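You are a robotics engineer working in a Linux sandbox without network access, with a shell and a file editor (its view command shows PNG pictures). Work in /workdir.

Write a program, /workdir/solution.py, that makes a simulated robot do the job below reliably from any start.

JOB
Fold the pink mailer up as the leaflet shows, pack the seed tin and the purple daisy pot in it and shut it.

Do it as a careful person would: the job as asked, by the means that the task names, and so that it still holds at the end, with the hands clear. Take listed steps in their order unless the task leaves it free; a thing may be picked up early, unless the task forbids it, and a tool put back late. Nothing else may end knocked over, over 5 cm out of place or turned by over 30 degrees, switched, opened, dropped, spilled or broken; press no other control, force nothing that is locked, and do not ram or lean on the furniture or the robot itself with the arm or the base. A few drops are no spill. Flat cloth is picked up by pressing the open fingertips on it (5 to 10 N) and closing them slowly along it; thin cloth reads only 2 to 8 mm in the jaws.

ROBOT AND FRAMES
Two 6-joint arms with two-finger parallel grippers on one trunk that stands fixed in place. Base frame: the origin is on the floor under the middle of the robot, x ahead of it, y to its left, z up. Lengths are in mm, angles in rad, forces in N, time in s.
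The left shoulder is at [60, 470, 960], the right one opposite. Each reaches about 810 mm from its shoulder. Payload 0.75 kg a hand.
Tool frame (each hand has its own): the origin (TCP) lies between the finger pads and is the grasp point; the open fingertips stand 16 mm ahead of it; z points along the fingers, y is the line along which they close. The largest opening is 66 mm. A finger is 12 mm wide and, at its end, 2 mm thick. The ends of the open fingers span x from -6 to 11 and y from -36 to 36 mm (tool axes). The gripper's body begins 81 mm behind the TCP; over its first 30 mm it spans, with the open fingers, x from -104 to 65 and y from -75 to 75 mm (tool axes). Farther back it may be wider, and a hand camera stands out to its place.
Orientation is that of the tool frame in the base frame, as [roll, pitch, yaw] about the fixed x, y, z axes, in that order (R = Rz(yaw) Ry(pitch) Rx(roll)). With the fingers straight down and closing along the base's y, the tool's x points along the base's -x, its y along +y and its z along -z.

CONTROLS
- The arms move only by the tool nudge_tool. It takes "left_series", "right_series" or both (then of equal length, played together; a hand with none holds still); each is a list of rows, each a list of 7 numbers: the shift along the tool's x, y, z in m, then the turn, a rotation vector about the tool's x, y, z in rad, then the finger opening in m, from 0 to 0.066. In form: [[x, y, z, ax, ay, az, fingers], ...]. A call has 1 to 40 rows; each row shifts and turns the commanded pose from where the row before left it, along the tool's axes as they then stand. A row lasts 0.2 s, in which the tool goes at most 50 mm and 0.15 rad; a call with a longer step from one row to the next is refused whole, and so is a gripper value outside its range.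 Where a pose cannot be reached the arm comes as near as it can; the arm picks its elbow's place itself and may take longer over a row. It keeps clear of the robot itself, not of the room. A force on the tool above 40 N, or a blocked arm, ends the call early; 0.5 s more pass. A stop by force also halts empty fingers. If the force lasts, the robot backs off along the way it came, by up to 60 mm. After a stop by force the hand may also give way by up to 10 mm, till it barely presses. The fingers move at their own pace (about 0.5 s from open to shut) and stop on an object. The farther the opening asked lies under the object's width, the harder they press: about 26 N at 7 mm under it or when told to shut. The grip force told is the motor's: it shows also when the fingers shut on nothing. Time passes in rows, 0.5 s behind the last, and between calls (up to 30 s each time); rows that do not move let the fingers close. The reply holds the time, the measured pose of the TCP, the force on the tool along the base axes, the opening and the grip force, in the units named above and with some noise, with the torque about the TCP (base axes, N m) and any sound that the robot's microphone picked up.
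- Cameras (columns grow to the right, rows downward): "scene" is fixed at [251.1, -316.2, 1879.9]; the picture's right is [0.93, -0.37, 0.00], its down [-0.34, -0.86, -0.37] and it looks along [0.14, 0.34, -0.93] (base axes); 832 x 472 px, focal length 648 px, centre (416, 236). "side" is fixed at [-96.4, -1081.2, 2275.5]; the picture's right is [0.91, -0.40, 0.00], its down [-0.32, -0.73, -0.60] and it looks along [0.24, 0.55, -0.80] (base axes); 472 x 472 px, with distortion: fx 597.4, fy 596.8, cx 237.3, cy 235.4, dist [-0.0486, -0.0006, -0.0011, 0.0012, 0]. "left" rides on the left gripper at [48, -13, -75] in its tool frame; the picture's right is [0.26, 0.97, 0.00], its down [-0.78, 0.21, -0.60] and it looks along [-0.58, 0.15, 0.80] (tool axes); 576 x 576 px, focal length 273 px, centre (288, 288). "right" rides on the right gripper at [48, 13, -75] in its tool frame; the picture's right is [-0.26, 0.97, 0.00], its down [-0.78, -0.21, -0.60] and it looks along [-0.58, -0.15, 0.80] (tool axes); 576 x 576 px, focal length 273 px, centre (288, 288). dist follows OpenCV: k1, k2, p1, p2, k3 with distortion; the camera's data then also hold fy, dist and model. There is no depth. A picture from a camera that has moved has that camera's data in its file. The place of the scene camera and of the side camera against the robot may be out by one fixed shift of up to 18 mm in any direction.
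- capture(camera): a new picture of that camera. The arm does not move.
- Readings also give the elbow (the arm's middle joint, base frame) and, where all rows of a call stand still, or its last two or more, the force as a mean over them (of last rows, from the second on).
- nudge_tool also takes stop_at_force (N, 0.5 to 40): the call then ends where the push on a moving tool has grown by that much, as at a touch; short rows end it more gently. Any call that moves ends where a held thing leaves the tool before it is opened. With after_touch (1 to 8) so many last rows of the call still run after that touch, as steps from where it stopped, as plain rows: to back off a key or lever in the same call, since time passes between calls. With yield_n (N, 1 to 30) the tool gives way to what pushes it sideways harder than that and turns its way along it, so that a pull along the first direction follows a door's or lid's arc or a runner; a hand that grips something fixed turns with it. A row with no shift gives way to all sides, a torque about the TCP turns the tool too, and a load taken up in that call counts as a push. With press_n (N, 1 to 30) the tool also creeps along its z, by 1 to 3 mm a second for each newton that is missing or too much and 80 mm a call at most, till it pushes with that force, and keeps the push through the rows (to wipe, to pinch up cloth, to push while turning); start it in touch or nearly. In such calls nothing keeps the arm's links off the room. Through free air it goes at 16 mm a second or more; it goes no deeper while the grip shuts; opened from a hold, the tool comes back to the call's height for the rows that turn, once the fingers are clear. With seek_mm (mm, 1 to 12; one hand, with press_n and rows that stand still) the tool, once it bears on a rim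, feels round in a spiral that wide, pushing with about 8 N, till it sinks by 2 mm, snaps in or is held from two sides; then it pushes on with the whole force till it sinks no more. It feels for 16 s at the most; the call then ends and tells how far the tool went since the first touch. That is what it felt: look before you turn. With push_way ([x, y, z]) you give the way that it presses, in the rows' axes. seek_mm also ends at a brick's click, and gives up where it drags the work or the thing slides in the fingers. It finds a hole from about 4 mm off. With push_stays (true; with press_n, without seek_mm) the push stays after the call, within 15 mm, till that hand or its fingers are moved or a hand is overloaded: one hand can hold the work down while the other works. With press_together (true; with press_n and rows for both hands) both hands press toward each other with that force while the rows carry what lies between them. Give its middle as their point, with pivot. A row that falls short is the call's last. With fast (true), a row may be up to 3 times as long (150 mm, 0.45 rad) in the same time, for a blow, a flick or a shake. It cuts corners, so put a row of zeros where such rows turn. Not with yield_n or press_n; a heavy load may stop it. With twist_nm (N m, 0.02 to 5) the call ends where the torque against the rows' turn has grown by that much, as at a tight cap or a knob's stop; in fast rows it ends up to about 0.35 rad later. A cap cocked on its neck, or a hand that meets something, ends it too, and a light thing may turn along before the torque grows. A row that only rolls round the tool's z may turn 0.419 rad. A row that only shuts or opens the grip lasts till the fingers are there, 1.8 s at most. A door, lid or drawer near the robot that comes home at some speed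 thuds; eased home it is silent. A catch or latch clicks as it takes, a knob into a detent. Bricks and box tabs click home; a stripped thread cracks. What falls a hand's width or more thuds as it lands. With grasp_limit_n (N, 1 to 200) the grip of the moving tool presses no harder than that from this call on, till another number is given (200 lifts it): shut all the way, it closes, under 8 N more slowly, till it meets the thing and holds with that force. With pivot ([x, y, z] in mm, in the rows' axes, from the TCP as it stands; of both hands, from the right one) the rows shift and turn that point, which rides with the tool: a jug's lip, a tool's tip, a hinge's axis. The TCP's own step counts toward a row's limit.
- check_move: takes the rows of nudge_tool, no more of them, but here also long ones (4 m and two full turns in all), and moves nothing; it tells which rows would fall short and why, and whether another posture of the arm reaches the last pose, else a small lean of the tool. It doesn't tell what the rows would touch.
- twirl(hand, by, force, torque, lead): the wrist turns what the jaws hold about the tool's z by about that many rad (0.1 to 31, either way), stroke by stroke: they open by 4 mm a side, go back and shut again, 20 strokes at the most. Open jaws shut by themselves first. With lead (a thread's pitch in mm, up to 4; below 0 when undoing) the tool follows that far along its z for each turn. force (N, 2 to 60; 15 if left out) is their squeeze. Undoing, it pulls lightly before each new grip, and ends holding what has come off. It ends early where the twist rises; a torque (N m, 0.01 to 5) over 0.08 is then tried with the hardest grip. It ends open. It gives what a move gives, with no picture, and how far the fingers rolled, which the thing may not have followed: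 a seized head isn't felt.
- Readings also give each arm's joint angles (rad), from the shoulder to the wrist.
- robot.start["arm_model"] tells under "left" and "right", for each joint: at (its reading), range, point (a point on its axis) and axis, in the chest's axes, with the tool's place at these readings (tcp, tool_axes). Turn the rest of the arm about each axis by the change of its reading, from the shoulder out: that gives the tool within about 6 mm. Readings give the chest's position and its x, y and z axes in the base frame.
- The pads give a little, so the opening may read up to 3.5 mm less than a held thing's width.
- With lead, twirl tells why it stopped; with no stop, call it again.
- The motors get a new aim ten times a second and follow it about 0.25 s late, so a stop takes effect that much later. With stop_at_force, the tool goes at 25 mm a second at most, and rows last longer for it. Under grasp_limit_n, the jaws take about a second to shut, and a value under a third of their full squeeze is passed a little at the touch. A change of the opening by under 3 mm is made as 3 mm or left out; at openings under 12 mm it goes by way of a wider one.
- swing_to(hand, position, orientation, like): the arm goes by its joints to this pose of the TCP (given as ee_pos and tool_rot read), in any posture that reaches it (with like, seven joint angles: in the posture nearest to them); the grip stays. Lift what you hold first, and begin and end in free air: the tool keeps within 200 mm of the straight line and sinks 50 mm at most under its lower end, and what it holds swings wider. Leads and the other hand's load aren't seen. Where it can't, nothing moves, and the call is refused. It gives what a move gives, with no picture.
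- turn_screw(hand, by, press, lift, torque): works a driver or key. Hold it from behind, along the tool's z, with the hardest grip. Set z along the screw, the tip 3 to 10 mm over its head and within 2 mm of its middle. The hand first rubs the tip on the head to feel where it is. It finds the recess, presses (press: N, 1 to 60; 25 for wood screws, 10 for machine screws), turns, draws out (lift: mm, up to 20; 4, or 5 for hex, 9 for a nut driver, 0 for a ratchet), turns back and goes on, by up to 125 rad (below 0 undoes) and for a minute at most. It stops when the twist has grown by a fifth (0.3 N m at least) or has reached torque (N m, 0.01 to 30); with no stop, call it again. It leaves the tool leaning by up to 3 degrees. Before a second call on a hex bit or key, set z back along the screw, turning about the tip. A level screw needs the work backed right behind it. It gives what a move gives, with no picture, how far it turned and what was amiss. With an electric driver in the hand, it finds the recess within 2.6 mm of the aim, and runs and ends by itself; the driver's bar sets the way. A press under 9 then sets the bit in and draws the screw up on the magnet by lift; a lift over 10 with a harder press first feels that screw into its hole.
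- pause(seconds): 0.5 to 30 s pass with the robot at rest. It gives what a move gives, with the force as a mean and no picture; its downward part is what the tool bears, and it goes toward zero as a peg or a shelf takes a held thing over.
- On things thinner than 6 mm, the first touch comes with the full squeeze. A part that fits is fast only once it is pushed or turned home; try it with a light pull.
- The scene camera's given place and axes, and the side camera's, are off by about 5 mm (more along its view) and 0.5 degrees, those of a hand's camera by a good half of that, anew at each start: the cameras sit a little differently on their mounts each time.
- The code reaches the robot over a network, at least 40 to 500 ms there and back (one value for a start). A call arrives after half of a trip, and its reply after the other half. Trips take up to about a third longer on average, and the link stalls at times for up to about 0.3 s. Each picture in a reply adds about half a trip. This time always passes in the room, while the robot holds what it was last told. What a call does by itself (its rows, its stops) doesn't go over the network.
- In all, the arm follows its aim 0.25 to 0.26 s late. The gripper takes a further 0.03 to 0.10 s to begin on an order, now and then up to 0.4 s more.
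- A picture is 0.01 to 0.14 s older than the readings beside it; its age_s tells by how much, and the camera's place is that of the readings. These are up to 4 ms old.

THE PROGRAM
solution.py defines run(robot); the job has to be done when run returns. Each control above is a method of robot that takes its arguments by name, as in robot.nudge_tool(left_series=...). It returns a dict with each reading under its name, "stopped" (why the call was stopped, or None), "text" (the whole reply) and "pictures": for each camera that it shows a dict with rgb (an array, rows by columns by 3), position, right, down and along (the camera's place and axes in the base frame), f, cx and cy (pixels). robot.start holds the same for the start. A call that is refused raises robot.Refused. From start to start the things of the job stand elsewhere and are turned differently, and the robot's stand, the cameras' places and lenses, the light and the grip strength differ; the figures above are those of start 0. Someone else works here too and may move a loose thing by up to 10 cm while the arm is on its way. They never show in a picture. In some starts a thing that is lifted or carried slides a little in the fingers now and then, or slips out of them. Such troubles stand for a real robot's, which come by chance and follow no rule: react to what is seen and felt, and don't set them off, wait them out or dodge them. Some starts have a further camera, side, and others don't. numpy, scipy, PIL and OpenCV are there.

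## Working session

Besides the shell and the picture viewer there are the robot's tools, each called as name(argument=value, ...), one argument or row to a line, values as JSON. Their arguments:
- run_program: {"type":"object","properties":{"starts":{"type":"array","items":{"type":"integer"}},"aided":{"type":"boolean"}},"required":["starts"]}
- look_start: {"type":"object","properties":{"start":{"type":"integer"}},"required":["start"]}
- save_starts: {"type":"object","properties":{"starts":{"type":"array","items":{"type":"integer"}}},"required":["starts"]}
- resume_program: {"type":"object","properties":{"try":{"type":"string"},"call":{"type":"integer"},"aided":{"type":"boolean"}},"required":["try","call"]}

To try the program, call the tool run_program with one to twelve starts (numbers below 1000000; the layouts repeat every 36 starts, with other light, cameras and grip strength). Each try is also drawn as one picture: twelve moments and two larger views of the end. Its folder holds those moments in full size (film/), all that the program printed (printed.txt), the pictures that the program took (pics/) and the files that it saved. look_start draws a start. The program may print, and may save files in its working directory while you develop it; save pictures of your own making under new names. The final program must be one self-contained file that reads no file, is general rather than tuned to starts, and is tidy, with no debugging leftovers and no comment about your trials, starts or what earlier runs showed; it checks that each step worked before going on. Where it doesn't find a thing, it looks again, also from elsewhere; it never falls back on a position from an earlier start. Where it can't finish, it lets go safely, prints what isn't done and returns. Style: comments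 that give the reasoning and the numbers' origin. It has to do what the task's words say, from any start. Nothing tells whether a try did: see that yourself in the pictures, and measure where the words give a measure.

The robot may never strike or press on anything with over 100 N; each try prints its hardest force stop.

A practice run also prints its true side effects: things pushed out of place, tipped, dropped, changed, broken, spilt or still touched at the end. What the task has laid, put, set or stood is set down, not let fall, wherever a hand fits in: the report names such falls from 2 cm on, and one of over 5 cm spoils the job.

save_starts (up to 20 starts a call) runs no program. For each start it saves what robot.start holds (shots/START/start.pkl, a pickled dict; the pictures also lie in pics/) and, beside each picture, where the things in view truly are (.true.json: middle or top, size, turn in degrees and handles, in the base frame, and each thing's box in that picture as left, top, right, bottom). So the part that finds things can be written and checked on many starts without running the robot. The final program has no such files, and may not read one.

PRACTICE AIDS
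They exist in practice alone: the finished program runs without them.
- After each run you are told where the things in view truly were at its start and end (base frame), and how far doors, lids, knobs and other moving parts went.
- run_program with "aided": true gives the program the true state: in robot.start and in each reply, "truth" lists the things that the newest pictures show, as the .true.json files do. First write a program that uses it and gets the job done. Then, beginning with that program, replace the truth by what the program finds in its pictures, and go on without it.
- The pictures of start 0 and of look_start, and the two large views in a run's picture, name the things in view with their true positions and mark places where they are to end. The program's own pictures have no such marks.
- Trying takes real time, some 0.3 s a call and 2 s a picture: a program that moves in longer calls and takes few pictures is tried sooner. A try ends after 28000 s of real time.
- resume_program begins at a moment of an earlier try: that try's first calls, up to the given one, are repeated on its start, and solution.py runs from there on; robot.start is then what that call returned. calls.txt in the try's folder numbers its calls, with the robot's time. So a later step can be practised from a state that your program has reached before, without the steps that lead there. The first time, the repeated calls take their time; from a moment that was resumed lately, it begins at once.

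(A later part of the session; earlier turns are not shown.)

```bash
cd /workdir; wc -l src/*.py; cat src/mk.sh; cat src/5_job.py
```

```text
   144 src/1_kin.py
    65 src/2_model.py
   395 src/3_arm.py
   464 src/4_see.py
   864 src/5_job.py
   166 src/dev.py
    67 src/fake.py
  2165 total
# sh src/mk.sh 'python settings'  -> dev solution ; sh src/mk.sh final -> clean solution
cd /workdir; cat src/1_kin.py src/2_model.py src/3_arm.py src/4_see.py src/5_job.py > solution.py
if [ "$1" != final ]; then cat src/dev.py >> solution.py; [ -f src/exp.py ] && cat src/exp.py >> solution.py; printf '%s\n' "$1" >> solution.py; fi
python3 -m py_compile solution.py


# ---------------------------------------------------------------- the job

PAD = vec(2.5, 0, 0)            # between the finger pads
# Where the middle of the mailer's floor is brought. Flat, its lid must stay short of the
# leaflet; later, the hands need room between its front wall and the robot's platform.
FLAT_PLACE, WORK_PLACE = vec(315, 30), vec(391, 20)
TIN, POT = 'seed tin', 'purple daisy pot'
# Diameter and height; then the fingertips' height on it, the hand's dip and heading and the
# place in the box. These keep the hand off the walls and the raised lid, and the wings' way free.
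THINGS = {TIN: (50, 18, 7, 79, 0, (-5, -19)), POT: (42, 36, 21, 66, 20, (19, 26))}
SIDE_U = 6.0                    # where along a side wall the fingers work


class Unfinished(Exception):
    """A part of the job failed however often it was tried."""


class NoGrasp(Trouble):
    """No grasp of a thing keeps the hand clear of the rest."""


def viewing(hand, point, azimuth, dip, roll, distance):
    """The hand placed so that its camera sees this point beside the fingers."""
    sight = pointing(azimuth, dip, roll)
    axes = sight @ turn((0, np.radians(20), 0))
    camera = CAMERA_ON_HAND * (1, SIDE[hand], 1)
    return Goal(point - distance * sight[:, 2] + axes @ (TIP - camera), axes, TIP, OPEN)


def wing_grip(hand, back, lid, wing, skew, at, width=None, down=0.0):
    """The jaws across a lid wing, the fingers pointing at its crease and `skew` degrees toward the back wall."""
    Q, t = panel_poses({'back': back, 'lid': lid, hand + ' wing': wing})[hand + ' wing']
    return Goal(Q @ sided(hand, *at, 0) + t, Q @ sided_axes(hand, -90 - skew, 0, -90), PAD, width, -down * UP)


def wall_jaws(hand, dip, lean=0.2):
    """Tool axes for jaws across the side wall, with the big camera housing away from the
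    lid, and which finger is then the inner one."""
    fingers, up = sided(hand, lean, -cos(dip), -sin(dip)), sided(hand, 0, -sin(dip), cos(dip))
    axes = axes_of(fingers, up)
    return (axes, 1) if axes[0, 0] > 0 else (axes_of(fingers, -up), -1)


def on_ridge(hand, along, force, width=14):
    """How the upper fingertip bears on a finished side wall. The lower one meets the
    wall's outside first, which keeps the upper one out of the way of the lid's wing."""
    axes, pad = wall_jaws(hand, 30, 0.1)
    return sided(hand, along, 76.5, 67), axes, force, pad_tip(pad, width), width, sided(hand, 0, 26, 9)


class Job:
    def __init__(self, robot):
        self.arms = Arms(robot)
        self.eyes = Eyes(robot, self.arms)
        self.angles = self.eyes.angles
        self.arms.obstacles = self.obstacles
        self.move, self.travel, self.settle = self.arms.move, self.arms.travel, self.arms.settle
        self.holding = dict.fromkeys(SIDE)      # what each hand holds, how it opens and its way off
        self.things = {}                        # where the things stand that are not packed yet
        self.place, self.leeway = None, 1       # where the mailer should lie for the present step
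        self.done = set()

    # ------------------------------------------------------------ looking and holding

    def obstacles(self, but=None):
        """The raised card and the things, as balls in the base frame."""
        shape = Shape(self.eyes.state())
        card = np.vstack([COARSE[name] @ Q.T + t for name, Q, t in zip(NAMES, shape.turns, shape.shifts)])
        return np.vstack([np.c_[card, np.full(len(card), 6.0)][card[:, 2] > TABLE + 8], [(0, 0, 0, 0)],
                          *[(*place, TABLE + THINGS[name][1] / 2, 25) for name, place in self.things.items() if name != but]])

    def on_table(self, place):
        """A place on the table in the mailer's frame."""
        return self.arms.from_base(vec(*place, TABLE), np.eye(3))[0]

    def back_off(self, hand, distance, width=None):
        """Opens the jaws and draws the hand back along its fingers."""
        if width is not None:
            self.move({hand: Goal(width=width, push=(0, 0, 0))}, rest=2)
        p, R = self.arms.aim(hand)
        self.move({hand: Goal(p - distance * R[:, 2], tip=np.zeros(3), push=(0, 0, 0))})

    def release(self, hand):
        if self.holding[hand]:
            (_, width, way_off), self.holding[hand] = self.holding[hand], None
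            opening = [Goal(width=width), Goal(), Goal()] if width else []
            self.move({hand: [Goal(push=(0, 0, 0)), *opening, *[Goal(self.arms.aimed_tip(hand) + step) for step in way_off]]})

    def stand_by(self, hand, high=False):
        """The hand waits beside the mailer, with all of it in its camera's view."""
        point, dip = (vec(20, 0, 120), 20) if high else (vec(0, 0, 30), 35)
        goal = viewing(hand, point, -90 * SIDE[hand] - self.eyes.state()[2], dip, 0, 360)
        if np.linalg.norm(self.arms.aimed_tip(hand) - goal.point) > 20:
            self.travel(hand, goal)
        self.arms.resync(hand)

    def look(self, *unsure, high=False, moved=4, free=False):
        """The hands that hold nothing stand by (with `free`, both), and the mailer is measured. `unsure`
        names the creases that may have changed much, `moved` how far (mm) it may have shifted."""
        hands = [hand for hand in SIDE if free or not self.holding[hand]]
        for hand in hands:
            self.release(hand)
        for hand in hands:
            self.stand_by(hand, high)
        if not self.eyes.look(hands, unsure, moved):
            raise Trouble('the mailer is not in sight, or not in any shape that it should have')
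        for name, place in self.things.items():
            seen = self.eyes.find_thing(name, self.eyes.views)
            if seen is not None and 12 < np.linalg.norm(seen - place) < 120:
                self.things[name] = seen

    def locate(self, name):
        """Finds a thing. While no camera shows it, the right hand looks down from one place after another."""
        for spot in (None, self.things.get(name, (470, -170)), (560, -240), (380, -220), (540, -40), self.arms.origin[:2], (330, -80), (480, 160)):
            for dip, roll, distance in ((66, 0, 300), (58, 0, 380), (66, -90, 380)) if spot is not None else ():
                goal = viewing(RIGHT, self.on_table(spot), 50 - self.eyes.state()[2], dip, roll, distance)
                try:
                    if self.arms.gap(goal.point, goal.axes) > 25:
                        self.travel(RIGHT, goal)
                        break
                except Trouble:
                    continue
            place = self.eyes.find_thing(name)
            if place is not None:
                self.things[name] = place
                return
        raise Trouble(f'the {name} is not in sight')

    def holds(self, hand, what):
        return bool(self.holding[hand]) and self.holding[hand][0] == what

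    def let_go(self, *unsure, high=False):
        if any(self.holding.values()):
            self.look(*unsure, high=high, moved=8, free=True)

    def bear_down(self, hand, what, point, axes, force, tip=TIP, width=OPEN, above=(0, 0, 30)):
        self.travel(hand, Goal(point + above, axes, tip, width), [Goal(point)])
        self.move({hand: Goal(point + 6 * UP)}, free=True)
        self.settle(hand, within=1.5)
        self.holding[hand] = (what, None, [6 * UP, vec(*above)])
        self.move({hand: [Goal(point), Goal(push=-force * UP)]}, step=3)

    def press(self, hand, what, point, *how, high=False):
        """Holds the mailer down with the fingertips, and looks where that has left it."""
        if self.holds(hand, what):
            return
        self.let_go(high=high)
        self.bear_down(hand, what, point, *how)
        self.look(high=high)
        if np.linalg.norm((self.arms.tip(hand) - point)[:2]) > 15:
            raise Trouble('the mailer is not where the hand took hold')

    def hold_side(self, hand):
        """On the flat side wall, clear of the ears' swing. It takes more force, as it acts through a crease."""
        self.press(hand, 'side', sided(hand, -10, 142, 5), sided_axes(hand, -90, 38), 26, HEEL)

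    def hold_floor(self, hand):
        """Between the standing walls, the hand leaning away from the lid."""
        self.press(hand, 'floor', sided(hand, -8, 22, 5), pointing(180, 98), 20, TIP, 46, (-12, 0, 85))

    def hold_ridge(self, hand):
        self.press(hand, 'ridge', *on_ridge(hand, -5, 16), high=True)
        if self.arms.tip(hand)[2] < 60:
            raise Trouble('the finger has missed the side wall')

    def hold_front(self, hand, to_place=False):
        """Pinches the front wall, sets it upright, draws the mailer back to its place if asked, and bears down.
        The hand leans out to make room for the other one, but stands steeply between the lid's wings once these are bent."""
        if self.holds(hand, 'front') and not to_place:
            return
        self.let_go('front')
        across, dip = (17, 82) if self.angles['tuck'] > 30 else (40, 65)
        now, upright = (on_panel('front', {'front': a}, -99, across * SIDE[hand]) for a in (self.angles['front'], 89))
        axes = sided_axes(hand, -90, dip, 180)
        way_off = [-42 * axes[:, 2], -42 * axes[:, 2] - vec(45 if dip > 70 else 4, 0, 0)]
        self.travel(hand, Goal(now + way_off[1], axes, PAD, 50 if self.angles['front'] < 85 else 30), [Goal(upright)])
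        self.holding[hand] = ('front', 30 if dip > 70 else 36, way_off)
        self.move({hand: [Goal(now + way_off[0]), Goal(now)]}, free=True)
        self.move({hand: Goal(upright, width=8)}, step=3)
        self.pinch(hand, 'front wall')
        self.angles['front'] = 90
        if to_place:
            self.arms.reframe(vec(*self.place, TABLE), np.eye(3))
            self.move({hand: Goal(upright, axes)}, step=5)
        self.move({hand: Goal(push=-16 * UP)})
        self.look('front', moved=10, high=self.angles['tuck'] > 30)

    def pinch(self, hand, what):
        """One layer of card reads about 2 mm in the shut jaws."""
        self.move({hand: Goal(width=0)}, rest=3)
        if not 0.9 < self.arms.arm[hand].opening < 3.5:
            raise Trouble(f'the {what} is not in the jaws')

    def grip(self, hand, what, goal, then, distance=55):
        """Slides the open jaws over a panel along the fingers, and shuts them."""
        self.travel(hand, Goal(goal.point - distance * goal.axes[:, 2], goal.axes, goal.tip, goal.width), [goal, *then])
        self.move({hand: goal}, free=True)
        self.pinch(hand, what)

    def recover(self):
        """Both hands let go and draw back, the holding one last, and everything is measured anew."""
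        for hand in sorted(SIDE, key=lambda hand: bool(self.holding[hand])):
            try:
                if self.holding[hand]:
                    self.release(hand)
                elif (abs(self.arms.tip(hand)) < (240, 230, 60)).all() or (abs(self.arms.tip(hand)) < (240, 140, 240)).all() or self.arms.clearance(hand) < 15:
                    self.move({hand: Goal(width=min(OPEN, self.arms.arm[hand].opening + 14), push=(0, 0, 0))}, rest=2, grasp_limit_n=200)
                    self.back_off(hand, 65)
            except Trouble:
                self.move({hand: Goal(self.arms.aimed_tip(hand) + 40 * UP, push=(0, 0, 0))})
        self.look(*CREASES, moved=100)

    def until(self, what, done, step, *arguments, tries=4):
        """Repeats a step till its result is seen or felt."""
        lost = False
        for attempt in range(tries):
            try:
                if lost:
                    self.recover()
                    lost = False
                if not done():
                    self.clear_the_way()
                    self.put_in_place(1.6 if attempt else 1)
                    step(*arguments)
                if done():
                    return
            except Trouble as trouble:
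                print(f'trying again to {what}: {trouble}')
                lost = True
        raise Unfinished(what)

    # ------------------------------------------------------------ getting ready

    def survey(self):
        """Finds the blank, calibrates both arms and the scene camera on it, and maps the table."""
        eyes, arms = self.eyes, self.arms
        for azimuth in (90, 60, 115):
            for hand, s in SIDE.items():
                self.travel(hand, viewing(hand, self.on_table((400, 30 * s)), -azimuth * s, 50, 0, 500))
                arms.resync(hand)
            if eyes.find_blank():
                break
        else:
            raise Trouble('the mailer is not in sight')
        eyes.sightings, eyes.touches, eyes.scene = [], [], None
        for hand, s in SIDE.items():
            away = Goal(arms.aimed_tip(hand), arms.aim(hand)[1], TIP)
            for azimuth, dip, roll in ((90, 48, 0), (50, 62, -90), (15, 70, 180), (75, 45, 180), (100, 55, -90), (70, 62, 0)):
                # Where the blank lies far from this arm, the hand looks at it from nearer its shoulder.
                for nearer in (0, 80, 160):
                    point = vec(50, 0, 0) + nearer * arms.axes.T @ unit((shoulder(hand) - arms.origin) * (1, 1, 0))
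                    goal = viewing(hand, point, -azimuth * s - eyes.state()[2], dip, roll * s, 330)
                    try:
                        if arms.gap(goal.point, goal.axes) > 25:
                            self.travel(hand, goal)
                            eyes.sight(hand)
                            break
                    except Trouble:
                        continue
            self.travel(hand, away)
        eyes.finish_survey()
        # A camera cannot tell how far ahead of it the fingertips are, so each hand also touches the blank.
        for hand in SIDE:
            spot, axes = self.flat_spot(hand)
            self.bear_down(hand, 'touch', spot + 4 * UP, axes, 0, HEEL, 0)
            self.move({hand: Goal(spot - 7 * UP, push=-6 * UP)}, step=3, rest=2)
            eyes.touches.append((hand, arms.arm[hand].q))
            self.release(hand)
        eyes.calibrate()
        before = eyes.state()
        self.look()
        if np.linalg.norm((eyes.state() - before)[:3]) < 15:
            self.done.add('survey')

    def in_the_way(self, places, margin=0):
        """Whether things at these places would meet the hands or the blank on its way."""
        u, v = np.moveaxis(places - WORK_PLACE, -1, 0)
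        blocked = u < np.interp(v, [-310, -235, -120, -50], [125, 166, 166, 213]) - margin
        for state in np.linspace(self.eyes.state(), np.r_[FLAT_PLACE, np.zeros(1 + len(CREASES))], 8 * (self.angles['back'] < 15)):
< truncated lines 295-614 >
...l, lid and wing."""
        self.hold_front(RIGHT)
        way = [wing_grip(LEFT, *angles, 20, (165, 100)) for angles in stations]
        self.grip(LEFT, 'lid wing', wing_grip(LEFT, self.angles['back'], self.angles['lid'], self.angles['left wing'], 20, (165, 100), 45), way)
        self.move({LEFT: way})
        self.back_off(LEFT, 55, 45)
        self.angles.update(zip(('back', 'lid', 'left wing'), stations[-1]))
        self.look('back', 'lid', 'left wing', high=True)

    def stand_back(self):
        """Folding the ears has pushed the back wall outward. If it leans by ten degrees, its
        ears' corners rise so far that the side wall cannot close over them."""
        self.swing_lid((88, 0, -14), (94, 2, -14), (96, 8, -3), (91, 2, -3), (87, 0, -3))

    def lean_lid(self):
        """Bends the lid back a little, out of the way of the hand that packs."""
        self.swing_lid((90, -8, -3), (90, -22, -3), (90, -34, -3), (89, -20, -3), (89, -8, -3))
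        self.done.add('lean')

    def fold_side(self, hand):
        """Stands the outer wall up and rolls the inner wall over the ears, down into its slots."""
        holder, s = OTHER[hand], SIDE[hand]
        if not self.side_stands(holder):
            self.stand_back()
        self.eyes.locked.update(name for name in CREASES if name.endswith('ear'))
        self.hold_front(holder)
        chain = [f'{hand} {part}' for part in ('outer', 'top', 'inner')]

        def under(a):
            """The shut fingers under the flap's end, which they raise to this angle."""
            axes, pad = wall_jaws(hand, 38)
            slant, depth = max(a, 60), np.interp(a, [60, 88], [34, 50])
            return Goal(sided(hand, SIDE_U, 83.4 + 135.5 * cos(a) - depth * cos(slant) + 3 * sin(slant),
                              1.4 + 135.5 * sin(a) - depth * sin(slant) - 3 * cos(slant)),
                        axes @ yawed(-s * np.radians(np.interp(a, [24, 88], [102, 80]))), pad_tip(pad, 0), 0)

        def on_inner(outer, top, inner, along, dip, off=2.0, clear=0, roll=0):
            """One finger on the inner wall; the other, once the jaws open, stands `clear` of the upright outer wall."""
            axes, pad = wall_jaws(hand, dip)
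            point = on_panel(chain[2], dict(zip(chain, (outer, top, inner))), SIDE_U, (155.1 + along) * s, -off)
            width = 0 if roll else (85.3 + clear - s * point[1]) / sin(dip)
            return Goal(point, axes @ yawed(-s * np.radians(roll)), pad_tip(pad, width), width)

        def on_outer(a, off=2.0):
            """A wall that has sprung open again: one finger behind its ridge, the other over the inner wall."""
            (axes, pad), width = wall_jaws(hand, np.interp(a, [60, 89], [68, 72])), np.interp(a, [70, 89], [OPEN, 52])
            point = on_panel(chain[0], {chain[0]: a}, SIDE_U, 148.2 * s, -off) + 14 * axes[:, 2]
            return Goal(point, axes, pad_tip(-pad, width), width)

        over = [on_inner(*x) for x in ((91, 15, 8, 13, 44, 4.5, 0, 70), (91, 35, 8, 13, 56, 4.5, 0, 45), (91, 55, 8, 13, 68, 3.5, 0, 20),
                                       (91, 70, 8, 14, 74, 3, 10), (91, 82, 10, 16, 76, 2.4, 12), (91, 80, 30, 22, 82, 2.4, 11))]
        down = [on_inner(*x) for x in ((91, 80, 50, 33, 88, 2, 6), (90, 82, 58, 46, 90, 2, 1), (90, 84, 64, 58, 90))]
        # The finger rises as it pushes the inner wall home, which eases the tabs over the floor.
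        home = [on_inner(90, *x, 90, 1.4) for x in ((82, 78, 57), (76, 91, 54), (68, 105, 51), (64, 117, 48))]
        outer, top, inner = (self.angles[name] for name in chain)
        if top + inner > 60:
            first, way = on_outer(outer, 7), [on_outer(a) for a in np.linspace(outer, 89, 5)]
            self.travel(hand, Goal(first.point - 50 * first.axes[:, 2], first.axes, first.tip, first.width), way + down + home)
            self.move({hand: [first, *way]}, step=8)
        else:
            way = [under(a) for a in (24, 30, 36, 44, 52, 60, 68, 76, 82, 88)]
            self.travel(hand, Goal(sided(hand, SIDE_U, 240, 35), way[0].axes, way[0].tip, 0), way + over + down + home)
            self.move({hand: Goal(sided(hand, SIDE_U, 232, 14))}, free=True)
            self.settle(hand)
            # The holding hand tips the mailer about its far edge, which lifts the flap off the table.
            grip, axes = self.arms.aimed_tip(holder), self.arms.aim(holder)[1]
            edge, tipped = sided(holder, 0, 83.4, 0), turn((s * np.radians(10), 0, 0))
            self.move({holder: Goal(edge + tipped @ (grip - edge), tipped @ axes, push=(0, 0, 0))}, step=6)
            self.move({hand: [Goal(sided(hand, SIDE_U, 203, 14)), way[0]]}, step=8)
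            self.move({holder: [Goal(grip, axes), Goal(push=-14 * UP)], hand: way[1:3]}, step=6)
            self.angles.update(zip(chain, (27, 10, 9)))
            self.eyes.look([], chain, 6)
            self.move({hand: way[3:]})
            self.move({hand: over}, step=6)
        self.move({hand: down}, step=6)
        self.arms.clicks = 0
        self.move({hand: home}, step=3)
        for grip in (10, 13, 13):
            if self.arms.clicks < 2:
                # Squeezed home, then lightly pinched, the inner wall is drawn down into its slots by the sliding fingers.
                if grip > 10:
                    self.move({hand: Goal(width=14)}, rest=2)
                    self.move({hand: Goal((*self.arms.tip(hand)[:2], 25))}, step=8)
                self.move({hand: Goal(width=0, tip=TIP)}, rest=3, grasp_limit_n=200)
                self.move({hand: [Goal(push=-2 * grip * UP), Goal(self.arms.aimed_tip(hand) - 6 * UP)]}, step=2, rest=2, grasp_limit_n=grip)
                self.move({hand: Goal(self.arms.tip(hand) - 2 * UP, push=(0, 0, 0))})
        self.move({hand: Goal(width=24, tip=TIP)}, rest=3, grasp_limit_n=200)
        self.back_off(hand, 85)
        if self.arms.clicks >= 2:
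            self.done.add(chain[2])
        self.angles.update(zip(chain, SIDE_WALL_SHAPES[-1]))
        self.angles.update({f'{hand} front ear': 90, f'{hand} back ear': 90})
        self.look(*chain, 'back')

    def latch_side(self, hand):
        """A wall that stands but has not clicked rests on its tabs; a push on its ridge sends them home."""
        self.arms.clicks = 0
        for along in (0, 25, -25):
            if not self.arms.clicks:
                self.bear_down(hand, 'ridge', *on_ridge(hand, along, 26))
                self.release(hand)
        self.done.add(hand + ' inner')
        self.look()

    def side_stands(self, hand):
        return self.angles[hand + ' outer'] > 82

    # ------------------------------------------------------------ packing and shutting

    def pack(self, name):
        """The thing is carried round the lid's wing and in over the side wall."""
        _, _, low, dip, heading, place = THINGS[name]
        self.let_go()
        self.locate(name)
        if self.eyes.in_box(self.things[name]):
            del self.things[name]
            return
        end, axes = vec(*place, CARD + low), pointing(heading, dip, 180)
        try:
            way = self.pick(name, [(dip, 180, 10, -50)], lambda point, _: [
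                Goal(point + 46 * UP), Goal((point[0], min(point[1], -235), 46 + low)), Goal((-30, -225, 46 + low), axes),
                Goal((-30, -190, 80 + low)), Goal((-30, end[1], 80 + low)), Goal(end + (-8, 0, 76)), Goal(end)])
        except NoGrasp:
            # The balls that stand for hand and card are up to 9 mm larger than these.
            return self.park(name, -9)
        self.move({RIGHT: way[:2]}, free=True)
        if not self.eyes.look([LEFT], (), 15):
            self.move({RIGHT: way[0]}, free=True)
            self.set_down(name, way[0].point - 46 * UP, 65 * UP)
            raise Trouble('the box is not where it was')
        self.move({RIGHT: way[2:-1]}, free=True)
        self.set_down(name, end, vec(-12, 0, 95))
        del self.things[name]
        self.look()

    def bend_tuck(self):
        self.hold_ridge(RIGHT)

        def at(tuck, lid=-6, width=None):
            Q, t = panel_poses({'back': 90, 'lid': lid, 'tuck': tuck})['tuck']
            return Goal(Q @ vec(262, 57, 0) + t, Q @ pointing(-112, 0, -90), PAD, width)

        now = self.angles['tuck']
        way = [at(a) for a in (*np.arange(now, 130, 15), 138, 120, 105, 90, 75)]
        self.grip(LEFT, 'tuck flap', at(now, self.angles['lid'] + self.angles['back'] - 90, 50), way, 45)
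        self.move({LEFT: way})
        self.back_off(LEFT, 55, 36)
        self.angles.update({'tuck': 68, 'lid': -7})
        self.look('tuck', 'lid', high=True)

    def bend_wing(self, hand):
        """The lid gives way to a push, so the wing is first rolled round in loose jaws."""
        self.hold_ridge(OTHER[hand])
        wing = hand + ' wing'

        def at(a, width=None, back=0):
            Q, t = panel_poses({**self.angles, wing: a})[wing]
            fingers = Q @ sided(hand, -sin(14), -cos(14), 0)
            axes = min((axes_of(fingers, k * Q[:, 2]) for k in (1, -1)), key=lambda R: R[2, 0])
            return Goal(Q @ sided(hand, 172, 92, 0) + t - back * fingers, axes, TIP, width)

        now = self.angles[wing]
        way = [at(a) for a in (*np.linspace(now, 106, 9), 93, 80, 66, 53)]
        self.travel(hand, at(now, 40, 60), way)
        self.move({hand: at(now, 40)}, free=True)
        self.move({hand: Goal(width=6)}, rest=2)
        self.move({hand: way})
        self.back_off(hand, 55, 30)
        self.angles[wing] = 45
        self.look(wing, 'lid', high=True)

    def fold_wing(self, hand):
        """This pushes sideways high up, and would tip the box over a finger on its ridge."""
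        self.hold_front(OTHER[hand])
        self.squeeze(hand, hand + ' wing', 155, 33)
        self.look(hand + ' wing', 'lid', high=True)

    def shut_lid(self, hand=RIGHT):
        """The open jaws straddle the corner of lid and tuck. They hold the tuck bent in so far
        that it passes inside the front wall, which takes 108 degrees, and carry the lid down."""
        self.hold_ridge(OTHER[hand])
        s = SIDE[hand]

        def straddle(lid, tuck, along, dip, gap=0, force=0):
            ahead, across = vec(cos(dip), 0, -sin(dip)), vec(sin(dip), 0, cos(dip))
            axes, pad = axes_of(cos(28) * ahead - vec(0, s * sin(28), 0), across), -1
            if axes[1, 0] * s < 0:
                axes, pad = axes @ yawed(np.pi), 1
            angles = {'back': 90, 'lid': lid, 'tuck': tuck}
            point = on_panel('tuck', angles, 223.7 + along, 24 * s, -3)
            top = np.array([on_panel('lid', angles, u, 0, -2.5) for u in range(225, 170, -2)]) - point
            width = min(OPEN, (top[top @ ahead <= max(0, top[0] @ ahead)] @ across).max() + gap)
            return Goal(point, axes, pad_tip(pad, width), width, -force * vec(cos(lid), 0, sin(lid)))

        now, tuck = self.angles['lid'] + self.angles['back'] - 90, self.angles['tuck']
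        way = [straddle(*x) for x in ((now, tuck, 30, 80, 14), (now + 2, 100, 30, 80, 14), (now + 4, 126, 30, 80, 10))]
        way += [straddle(lid, np.interp(lid, [57, 72], [132, 118]), np.interp(lid, [10, 57, 72], [28, 22, 16]), np.interp(lid, [10, 72], [80, 64]), 0, 1.5)
                for lid in (10, 22, 34, 46, 57, 65, 72) if lid > now + 4]
        last = way[-1]
        press = [Goal(on_panel('lid', {'back': 90, 'lid': lid}, 203, 24 * s, -3), last.axes, pad_tip(-np.sign(last.tip[1]), 52), 52, -force * UP)
                 for lid, force in ((72, 1), (80, 2), (86, 3), (90, 4), (90, 10))]
        self.travel(hand, Goal(way[0].point + 30 * UP, way[0].axes, way[0].tip, way[0].width), way + press)
        self.settle(hand)
        self.move({hand: way}, step=8)
        self.move({hand: press[0]}, step=5)
        self.release(OTHER[hand])
        self.move({hand: press[1:]}, step=5, rest=2)
        self.move({hand: [Goal(push=(0, 0, 0)), Goal(press[-1].point + 60 * UP)]})
        self.angles.update({'lid': 90, 'tuck': 89})
        self.look('lid', 'tuck', free=True)

    # ------------------------------------------------------------ all of it

    def plan(self):
        """Each part of the job in the leaflet's order: its name, the test that it is done, and the step that does it."""
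        angles, done = self.angles, self.done
        yield 'find the mailer', lambda: 'survey' in done, self.survey
        for name in THINGS:
            yield f'find the {name}', lambda: name in self.things, self.locate, name
        for name in sorted(THINGS, key=lambda name: -self.things[name][0]):
            yield f'move the {name} aside', lambda: self.parked(name), self.park, name, -9
        self.place, self.leeway = FLAT_PLACE, 1.5
        yield 'prise up a lid wing', lambda: angles['left wing'] > 24, self.prise_wing
        yield 'raise the back wall', lambda: angles['back'] > 26, self.raise_back
        self.place, self.leeway = WORK_PLACE, 1
        yield 'bend the front wall', lambda: angles['front'] > 16, self.bend_front
        yield 'fold the back wall', lambda: angles['back'] > 74, self.overfold_back
        yield 'fold the front wall', lambda: angles['front'] > 64, self.overfold_front
        self.leeway = 1.25
        for hand in SIDE:
            for wall in ('back', 'front'):
                ear = f'{hand} {wall} ear'
                yield f'fold the {ear}', lambda: ear in done and angles[ear] > 80, self.fold_ear, hand, wall
        self.leeway = 1.6
        for hand in SIDE:
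            yield f'fold the {hand} side wall', lambda: self.side_stands(hand), self.fold_side, hand
            yield f'latch the {hand} side wall', lambda: hand + ' inner' in done, self.latch_side, hand
            self.eyes.locked.update(f'{hand} {part}' for part in ('outer', 'top', 'inner'))
            yield 'lean the lid back', lambda: 'lean' in done, self.lean_lid
        self.eyes.locked.update(('front', 'back'))
        angles.update(front=90, back=90)
        for name in THINGS:
            yield f'pack the {name}', lambda: name not in self.things, self.pack, name
        yield 'bend the tuck flap', lambda: angles['tuck'] > 55, self.bend_tuck
        for hand in SIDE:
            yield f'bend the {hand} lid wing', lambda: angles[hand + ' wing'] > 35, self.bend_wing, hand
        for hand in SIDE:
            yield f'fold the {hand} lid wing', lambda: angles[hand + ' wing'] > 84, self.fold_wing, hand
        yield 'shut the lid', lambda: angles['lid'] + angles['back'] > 176, self.shut_lid


def run(robot):
    job = Job(robot)
    try:
        for part in job.plan():
            job.until(*part)
    except Unfinished as what:
        print(f'Not done: could not {what}, nor do what comes after it.')
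        try:
            job.recover()
        except Trouble as trouble:
            print(f'The hands may not be clear: {trouble}')
    else:
        print('The mailer is folded, packed and shut.')
```

```bash
cd /workdir; sed -n 222,400p src/5_job.py
```

```text
                    lost = False
                if not done():
                    self.clear_the_way()
                    self.put_in_place(1.6 if attempt else 1)
                    step(*arguments)
                if done():
                    return
            except Trouble as trouble:
                print(f'trying again to {what}: {trouble}')
                lost = True
        raise Unfinished(what)

    # ------------------------------------------------------------ getting ready

    def survey(self):
        """Finds the blank, calibrates both arms and the scene camera on it, and maps the table."""
        eyes, arms = self.eyes, self.arms
        for azimuth in (90, 60, 115):
            for hand, s in SIDE.items():
                self.travel(hand, viewing(hand, self.on_table((400, 30 * s)), -azimuth * s, 50, 0, 500))
                arms.resync(hand)
            if eyes.find_blank():
                break
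        else:
            raise Trouble('the mailer is not in sight')
        eyes.sightings, eyes.touches, eyes.scene = [], [], None
        for hand, s in SIDE.items():
            away = Goal(arms.aimed_tip(hand), arms.aim(hand)[1], TIP)
            for azimuth, dip, roll in ((90, 48, 0), (50, 62, -90), (15, 70, 180), (75, 45, 180), (100, 55, -90), (70, 62, 0)):
                # Where the blank lies far from this arm, the hand looks at it from nearer its shoulder.
                for nearer in (0, 80, 160):
                    point = vec(50, 0, 0) + nearer * arms.axes.T @ unit((shoulder(hand) - arms.origin) * (1, 1, 0))
                    goal = viewing(hand, point, -azimuth * s - eyes.state()[2], dip, roll * s, 330)
                    try:
                        if arms.gap(goal.point, goal.axes) > 25:
                            self.travel(hand, goal)
                            eyes.sight(hand)
                            break
                    except Trouble:
                        continue
            self.travel(hand, away)
        eyes.finish_survey()
        # A camera cannot tell how far ahead of it the fingertips are, so each hand also touches the blank.
        for hand in SIDE:
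            spot, axes = self.flat_spot(hand)
            self.bear_down(hand, 'touch', spot + 4 * UP, axes, 0, HEEL, 0)
            self.move({hand: Goal(spot - 7 * UP, push=-6 * UP)}, step=3, rest=2)
            eyes.touches.append((hand, arms.arm[hand].q))
            self.release(hand)
        eyes.calibrate()
        before = eyes.state()
        self.look()
        if np.linalg.norm((eyes.state() - before)[:3]) < 15:
            self.done.add('survey')

    def in_the_way(self, places, margin=0):
        """Whether things at these places would meet the hands or the blank on its way."""
        u, v = np.moveaxis(places - WORK_PLACE, -1, 0)
        blocked = u < np.interp(v, [-310, -235, -120, -50], [125, 166, 166, 213]) - margin
        for state in np.linspace(self.eyes.state(), np.r_[FLAT_PLACE, np.zeros(1 + len(CREASES))], 8 * (self.angles['back'] < 15)):
            rim = RIM[::3] @ yawed(np.radians(state[2])).T + vec(*state[:2], 0)
            blocked |= cdist(places.reshape(-1, 2), rim[:, :2]).min(1).reshape(blocked.shape) < 42 - margin
        return blocked

    def spare_reach(self, name, places):
        """How much farther out the right hand could take this thing at the dip it is packed at."""
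        return 588 + 216 * cos(THINGS[name][3]) - np.linalg.norm(places - shoulder(RIGHT)[:2], axis=-1)

    def parked(self, name):
        return not self.in_the_way(self.things[name], 7) and self.spare_reach(name, self.things[name]) > 0

    def hover(self, name, holds, way_for, least_gap):
        """Brings the right hand over a thing, clear of everything. Each hold is a dip, a roll, the best
        heading and the least. Returns the way, of which `way_for` gives what follows the grasp."""
        _, height, low = THINGS[name][:3]
        point, things, options = self.on_table(self.things[name]) + low * UP, self.obstacles(name), []
        for rank, (dip, roll, best, least) in enumerate(holds):
            for heading in range(least, 150, 10):
                axes, usual = (pointing(h - self.eyes.state()[2], dip, roll) for h in (heading, best))
                way = [Goal(point + (height + 35) * UP, axes, TIP, OPEN), Goal(point, axes), *way_for(point, usual)]
                gap = self.arms.gap_along(way[:4], things)
                options += [(5 * rank + abs(heading - best) / 10 - min(gap, 15), way)] * int(gap > least_gap)
        for _, way in sorted(options, key=lambda option: option[0]):
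            try:
                self.travel(RIGHT, way[0], way[1:])
                return way
            except Trouble:
                continue
        raise NoGrasp(f'the hand cannot get at the {name}')

    def pick(self, name, holds, way_for, least_gap=3):
        """Takes a thing up, after a last look at it from close by. Returns the way on."""
        _, height, low = THINGS[name][:3]
        for _ in range(4):
            way = self.hover(name, holds, way_for, least_gap)
            self.settle(RIGHT)
            self.locate(name)
            point = self.on_table(self.things[name]) + low * UP
            if np.linalg.norm(point - way[1].point) < 10 and np.linalg.norm(self.arms.tip(RIGHT) - way[0].point) < 10:
                self.move({RIGHT: Goal(point + (height - low + 8) * UP)}, free=True)
                self.settle(RIGHT)
                self.move({RIGHT: Goal(point)}, step=8)
                self.move({RIGHT: Goal(width=20)}, rest=5, grasp_limit_n=12)
                self.check_held(name)
                return way[2:]
        raise Trouble(f'the {name} does not stay where it was seen')

    def check_held(self, name):
        if not -7 < self.arms.arm[RIGHT].opening - THINGS[name][0] < 3:
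            raise Trouble(f'the {name} is not in the jaws')

    def set_down(self, name, point, way_off):
        """Lowers the held thing till it stands, and lets go."""
        self.check_held(name)
        self.settle(RIGHT)
        self.move({RIGHT: Goal(point + 7 * UP)}, step=12)
        self.move({RIGHT: Goal(point - 4 * UP)}, step=3)
        self.check_held(name)
        self.move({RIGHT: Goal(width=self.arms.arm[RIGHT].opening + 8)}, rest=3, grasp_limit_n=200)
        self.move({RIGHT: Goal(point + way_off)}, step=12)

    def park(self, name, least_gap=3):
        """Moves a thing to a free spot beyond the right side wall."""
        self.let_go()
        self.locate(name)
        place, others = self.things[name], [place for other, place in self.things.items() if other != name]
        # The pot is taken at a flatter dip, so it can stand farther out than the tin.
        wish = (555, -260) if name == TIN else (645, -280)
        room = self.eyes.room(self.things.values())
        beside = np.roll(room, -15, axis=1)         # the hand is wide, and the leaflet stands to the left
        cost = (np.linalg.norm(MAP - wish, axis=2) + 5 * np.maximum(0, 45 - room) + 4 * np.maximum(0, 35 - beside)
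                + sum(np.maximum(0, 90 - np.linalg.norm(MAP - other, axis=2)) ** 2 / 3 for other in others)
                + 1000 * self.in_the_way(MAP) + 3000 * ((self.spare_reach(name, MAP) < 15) | (room < 28)))
        spot = MAP[np.unravel_index(cost.argmin(), cost.shape)]
        end = self.on_table(spot) + THINGS[name][2] * UP

        def way_for(point, axes):
            over = any(np.linalg.norm(point - self.on_table(other)) + np.linalg.norm(spot - other) < np.linalg.norm(end - point) + 110 for other in others)
            lift = (48 if over else 18) * UP
            return [Goal(point + lift), Goal(end + lift, axes), Goal(end)]

        # The camera housing is turned away from the platform or from the leaflet, whichever is nearer.
        # At the flat dips it stands over the fingers, and the hand gets in beside the raised lid;
        # their headings keep the wrist from passing its straight posture.
        dip = THINGS[name][3] - 14 * (self.spare_reach(name, place) < 0)
        holds = [(dip, 0 if place[0] < 380 else 180, 10, -50), (56, 0, 70, 60), (46, 0, 70, 50), *[(38, 0, 70, 10)] * (name == POT)]
        way = self.pick(name, holds, way_for, least_gap)
        self.move({RIGHT: way[:-1]}, free=True)
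        self.set_down(name, end, 65 * UP)
        self.things[name] = spot
        self.locate(name)

    def clear_the_way(self):
        """Someone may have put a thing into the way. One that the lid hangs over has to wait."""
        for name in self.things if self.place is not None else ():
            if not self.parked(name):
                with suppress(NoGrasp):
                    self.park(name)

    def put_in_place(self, strictness):
        """The hands only reach all round the mailer within about 8 mm, 14 mm and 3.5 degrees of its place."""
        for _ in range(3):
            if self.place is None or (strictness * abs(self.eyes.state()[:3] - (*self.place, 0)) < self.leeway * vec(8, 14, 3.5)).all():
                return
            if all(self.angles[hand + ' outer'] < 10 or self.side_stands(hand) for hand in SIDE):
                self.slide()
            else:
                self.hold_front(RIGHT, True)

    def flat_spot(self, hand):
        """Where and how the fingertips press on the flat card: on side wall, ear or wing, whichever first keeps
        the hand off the platform. At a dip under 55 degrees the pads would not touch, and the fingers' shells have no grip."""
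        spots = [sided(hand, u, v, 5) for u, v in ([(30, 125), (85, 105), (178, 100)] if self.angles['back'] < 15 else [(-10, 138)])]
        return (next((spot for spot in spots if (self.arms.origin + self.arms.axes @ spot)[0] > 320), spots[-1]),
                self.arms.axes.T @ sided_axes(hand, -82, 55))

    def slide(self):
        """Drags the mailer to its place and squares it, by the fingertips of both hands pressed on it far apart."""
        self.let_go()
```

```bash
cd /workdir; sed -n 400,548p src/5_job.py
```

```text
        self.let_go()
        arms, state, ways = self.arms, self.eyes.state()[:3], {}
        for hand in SIDE:
            spot, *how = on_ridge(hand, -5, 14, 30) if self.side_stands(hand) else (*self.flat_spot(hand), 14, HEEL, 0)
            self.bear_down(hand, 'slide', spot, *how)
            path = [self.on_table((x, y)) + arms.axes.T @ yawed(np.radians(heading)) @ spot
                    for x, y, heading in np.linspace(state, (*self.place, 0), 6)]
            # The table holds back with about half of the press, and the soft joints would trail by that.
            drags = [6 * step / max(np.linalg.norm(step), 2) - 14 * UP for step in np.diff(path, axis=0)]
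            ways[hand] = [Goal(push=drags[0]), *[Goal(point, push=drag) for point, drag in zip(path[1:], drags)]]
        self.move(ways, step=8)
        for _ in range(3):
            if max(np.linalg.norm(arms.miss(hand)[:2]) for hand in SIDE) > 3:
                self.move({hand: Goal(push=arms.exerted(hand) * (1, 1, 0) - 14 * UP) for hand in SIDE})
        self.move({hand: Goal((*arms.tip(hand)[:2], arms.aimed_tip(hand)[2]), push=-14 * UP) for hand in SIDE})
        for hand in SIDE:
            self.release(hand)
        arms.reframe(vec(*self.place, TABLE), np.eye(3))
        self.look(moved=25)

    # ------------------------------------------------------------ front and back wall

    def prise(self, hand, crease, out, length, angle):
        """Lifts a flap off the table. A fingertip slides along the table into its cut edge and
        presses on it toward the crease; the pad's friction then carries the edge up its arc."""
        depth = min(15, length * sin(max(angle, 0)))
        axes = pointing(np.degrees(np.arctan2(-out[1], -out[0])), 80, -90)

        def edge(a, force):
            along = cos(a) * out + sin(a) * UP
            return Goal(crease + length * along + depth * axes[:, 2], push=-force * along)

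        arc = [edge(angle + a, 8 if depth < 8 else 5) for a in (3, 6, 12, 18, 26, 34, 42, 50, 58, 66, 74) if angle + a < 78]
        start = edge(angle, 0).point
        self.travel(hand, Goal(start + 9 * out + 45 * UP, axes, pad_tip(1), OPEN), [Goal(start), *arc])
        self.move({hand: Goal(start + 9 * out + 6 * UP)}, free=True)
        self.settle(hand)
        if start[2] < 2:
            self.move({hand: [Goal(start + 6 * out), Goal(push=-10 * UP)]}, step=3)
            start[2] = self.arms.tip(hand)[2]
            self.move({hand: [Goal(start + 6 * out, push=-6 * UP), Goal(start, push=-11 * out - 6 * UP)]}, step=3)
        else:
            self.move({hand: [Goal(start + 6 * out), edge(angle, 4)]}, step=3)
        self.move({hand: [*arc, Goal(push=(0, 0, 0)), Goal(arc[-1].point + 47 * out - 8 * UP)]})

    def prise_wing(self):
        """The left lid wing, bent up a little, is the handle by which the back wall is raised."""
        self.press(RIGHT, 'lid', vec(170, -52, 5), pointing(70, 46), 16, HEEL)
        self.prise(LEFT, vec(182, 72, 0), vec(0, 1, 0), 56.5, self.angles['left wing'])
        self.angles['left wing'] = 30
        self.look('left wing')

    def raise_back(self):
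        """Lid and back wall go up together. The wing unbends on the way, which keeps the arm in reach."""
        self.press(RIGHT, 'flat floor', vec(4, -50, 5), pointing(76, 38), 18, HEEL, 24)

        def at(back, wing=None):
            return wing_grip(LEFT, back, np.interp(back, [30, 90], [0, -3]),
                             np.interp(back, [0, 90], [38, 10]) if wing is None else wing, 15, (178, 110))

        first = at(self.angles['back'], max(self.angles['left wing'], 38 - self.angles['back']))
        first.width = 40
        way = [at(a) for a in [*range(int(self.angles['back']) + 5, 98, 4), 90, 80, 70, 60, 50, 42]]
        self.grip(LEFT, 'lid wing', first, way)
        self.move({LEFT: way})
        self.back_off(LEFT, 55, 34)
        self.release(RIGHT)
        self.angles.update({'back': 40, 'left wing': 24})
        self.look('back', 'left wing')

    def bend_front(self):
        """No finger gets under the flat front wall. So it is held down while the rest of the
        mailer is swung up about its crease, by the lid wing."""
        self.press(RIGHT, 'front wall', vec(-85, -30, 5), pointing(66, 41), 16, HEEL, 22, (-18, -50, 60))
        now, crease = self.angles['back'], vec(-54, 0, CARD / 2)

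        def at(a):
            goal, swing = wing_grip(LEFT, np.interp(a, [0, 30], [now, 46]), 0, 15, 25, (182, 110)), turn((0, -np.radians(a), 0))
            return Goal(crease + swing @ (goal.point - crease), swing @ goal.axes, PAD)

        way = [at(a) for a in (*range(7, 64, 7), 54, 44, 34, 24, 16, 8, 0)]
        self.grip(LEFT, 'lid wing', wing_grip(LEFT, now, self.angles['lid'], self.angles['left wing'], 25, (182, 110), 44), way)
        self.move({LEFT: way[:-4]})
        self.release(RIGHT)
        self.move({LEFT: way[-4:]})
        self.back_off(LEFT, 55, 34)
        self.angles['front'] = 27
        self.look('front', 'back', 'left wing', moved=15)

    def overfold_back(self):
        """A crease springs back to about six tenths of how far it was bent, so the wall has to go
        to some 145 degrees to stay upright. The left hand takes it as far as the platform
        lets it; then a finger of the right hand presses it on down."""
        self.hold_side(RIGHT)

        def at(back, down=0):
            return wing_grip(LEFT, back, np.interp(back, [44, 90, 160], [0, -7, -10]),
                             np.interp(back, [44, 90, 130], [25, 10, -3]), 32, (185, 110), down=down)

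        def finger(back, down=0, off=4):
            return Goal(on_panel('back', {'back': back}, 110, -55, -off), pointing(119, 45, -60), TIP, 0, -down * UP)

        now = self.angles['back']
        first = wing_grip(LEFT, now, self.angles['lid'], self.angles['left wing'], 32, (185, 110), 44)
        way = [at(a, np.interp(a, [44, 70, 128], [0, 4, 6])) for a in np.linspace(now, 130, 18)[1:]]
        self.grip(LEFT, 'lid wing', first, [*way, at(150)])
        self.move({LEFT: way})
        self.angles.update({'back': 128, 'lid': -4, 'left wing': -3})
        self.release(RIGHT)
        self.travel(RIGHT, finger(128, off=35), [finger(128), finger(165)])
        self.move({RIGHT: finger(128, 3)}, step=6)
        self.move({LEFT: [at(136, 5), at(143, 3), at(150, 2)], RIGHT: [finger(138, 6), finger(146, 8), finger(154, 10)]}, step=6)
        self.back_off(LEFT, 55, 30)
        self.move({RIGHT: finger(162, 16)}, step=6, rest=2)
        self.move({RIGHT: [finger(a, (a - 100) / 10) for a in range(160, 99, -10)] + [finger(88), Goal(finger(88).point + (22, -25, 15))]})
        self.angles.update({'back': 83, 'lid': 0, 'left wing': 8, 'left back ear': -12, 'right back ear': -12})
        self.look('back', 'lid', 'left wing', 'left back ear', 'right back ear', moved=20)

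    def overfold_front(self):
        """A finger under the raised edge stands the wall up and presses it on over the floor.
        It works near the holding hand, so that the push does not turn the mailer."""
        self.hold_side(RIGHT)
        now = self.angles['front']
        depth = min(15, 64.2 * sin(now) - 2)

        def at(a, force=0, off=1.4):
            width, axes = np.interp(a, [90, 120, 150], [66, 40, 28]), pointing(0, np.interp(a, [90, 150], [80, 66]), -90)
            if a < 80:
                point = on_panel('front', {'front': a}, -118.2, -62, -off) + depth * axes[:, 2]
            else:
                point = on_panel('front', {'front': a}, -118.2 + depth, -62, -off)
            return Goal(point, axes, pad_tip(1, width), width, force * (vec(cos(a), 0, -sin(a)) if a < 90 else -UP))

        first = at(now, 2)
        self.travel(LEFT, Goal(first.point + (-12, 0, 50), first.axes, first.tip, OPEN), [first, at(150)])
        self.move({LEFT: Goal(first.point + (-12, 0, 0))}, free=True)
        self.settle(LEFT)
        self.move({LEFT: [first] + [at(a, 4) for a in np.arange(now + 4, 61, 7)]}, step=5)
        self.move({LEFT: [at(a, force) for a, force in ((70, 3), (79, 2)) if a > now] + [at(a, (a - 90) / 9) for a in range(90, 141, 10)]})
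        self.move({LEFT: at(156, 12)}, step=5, rest=2)
        self.move({LEFT: [at(a, (a - 90) / 9) for a in range(140, 89, -10)] + [at(79, 0, 8), Goal((-80, -62, 95))]})
        self.angles['front'] = 74
        self.look('front')

    # ------------------------------------------------------------ ears and side walls

    def squeeze(self, hand, flap, along, reach):
        """Folds a flap that is already well bent flat onto its panel, so that it stays at a right
        angle. One finger swings it round while the other waits behind the panel; then the jaws
```

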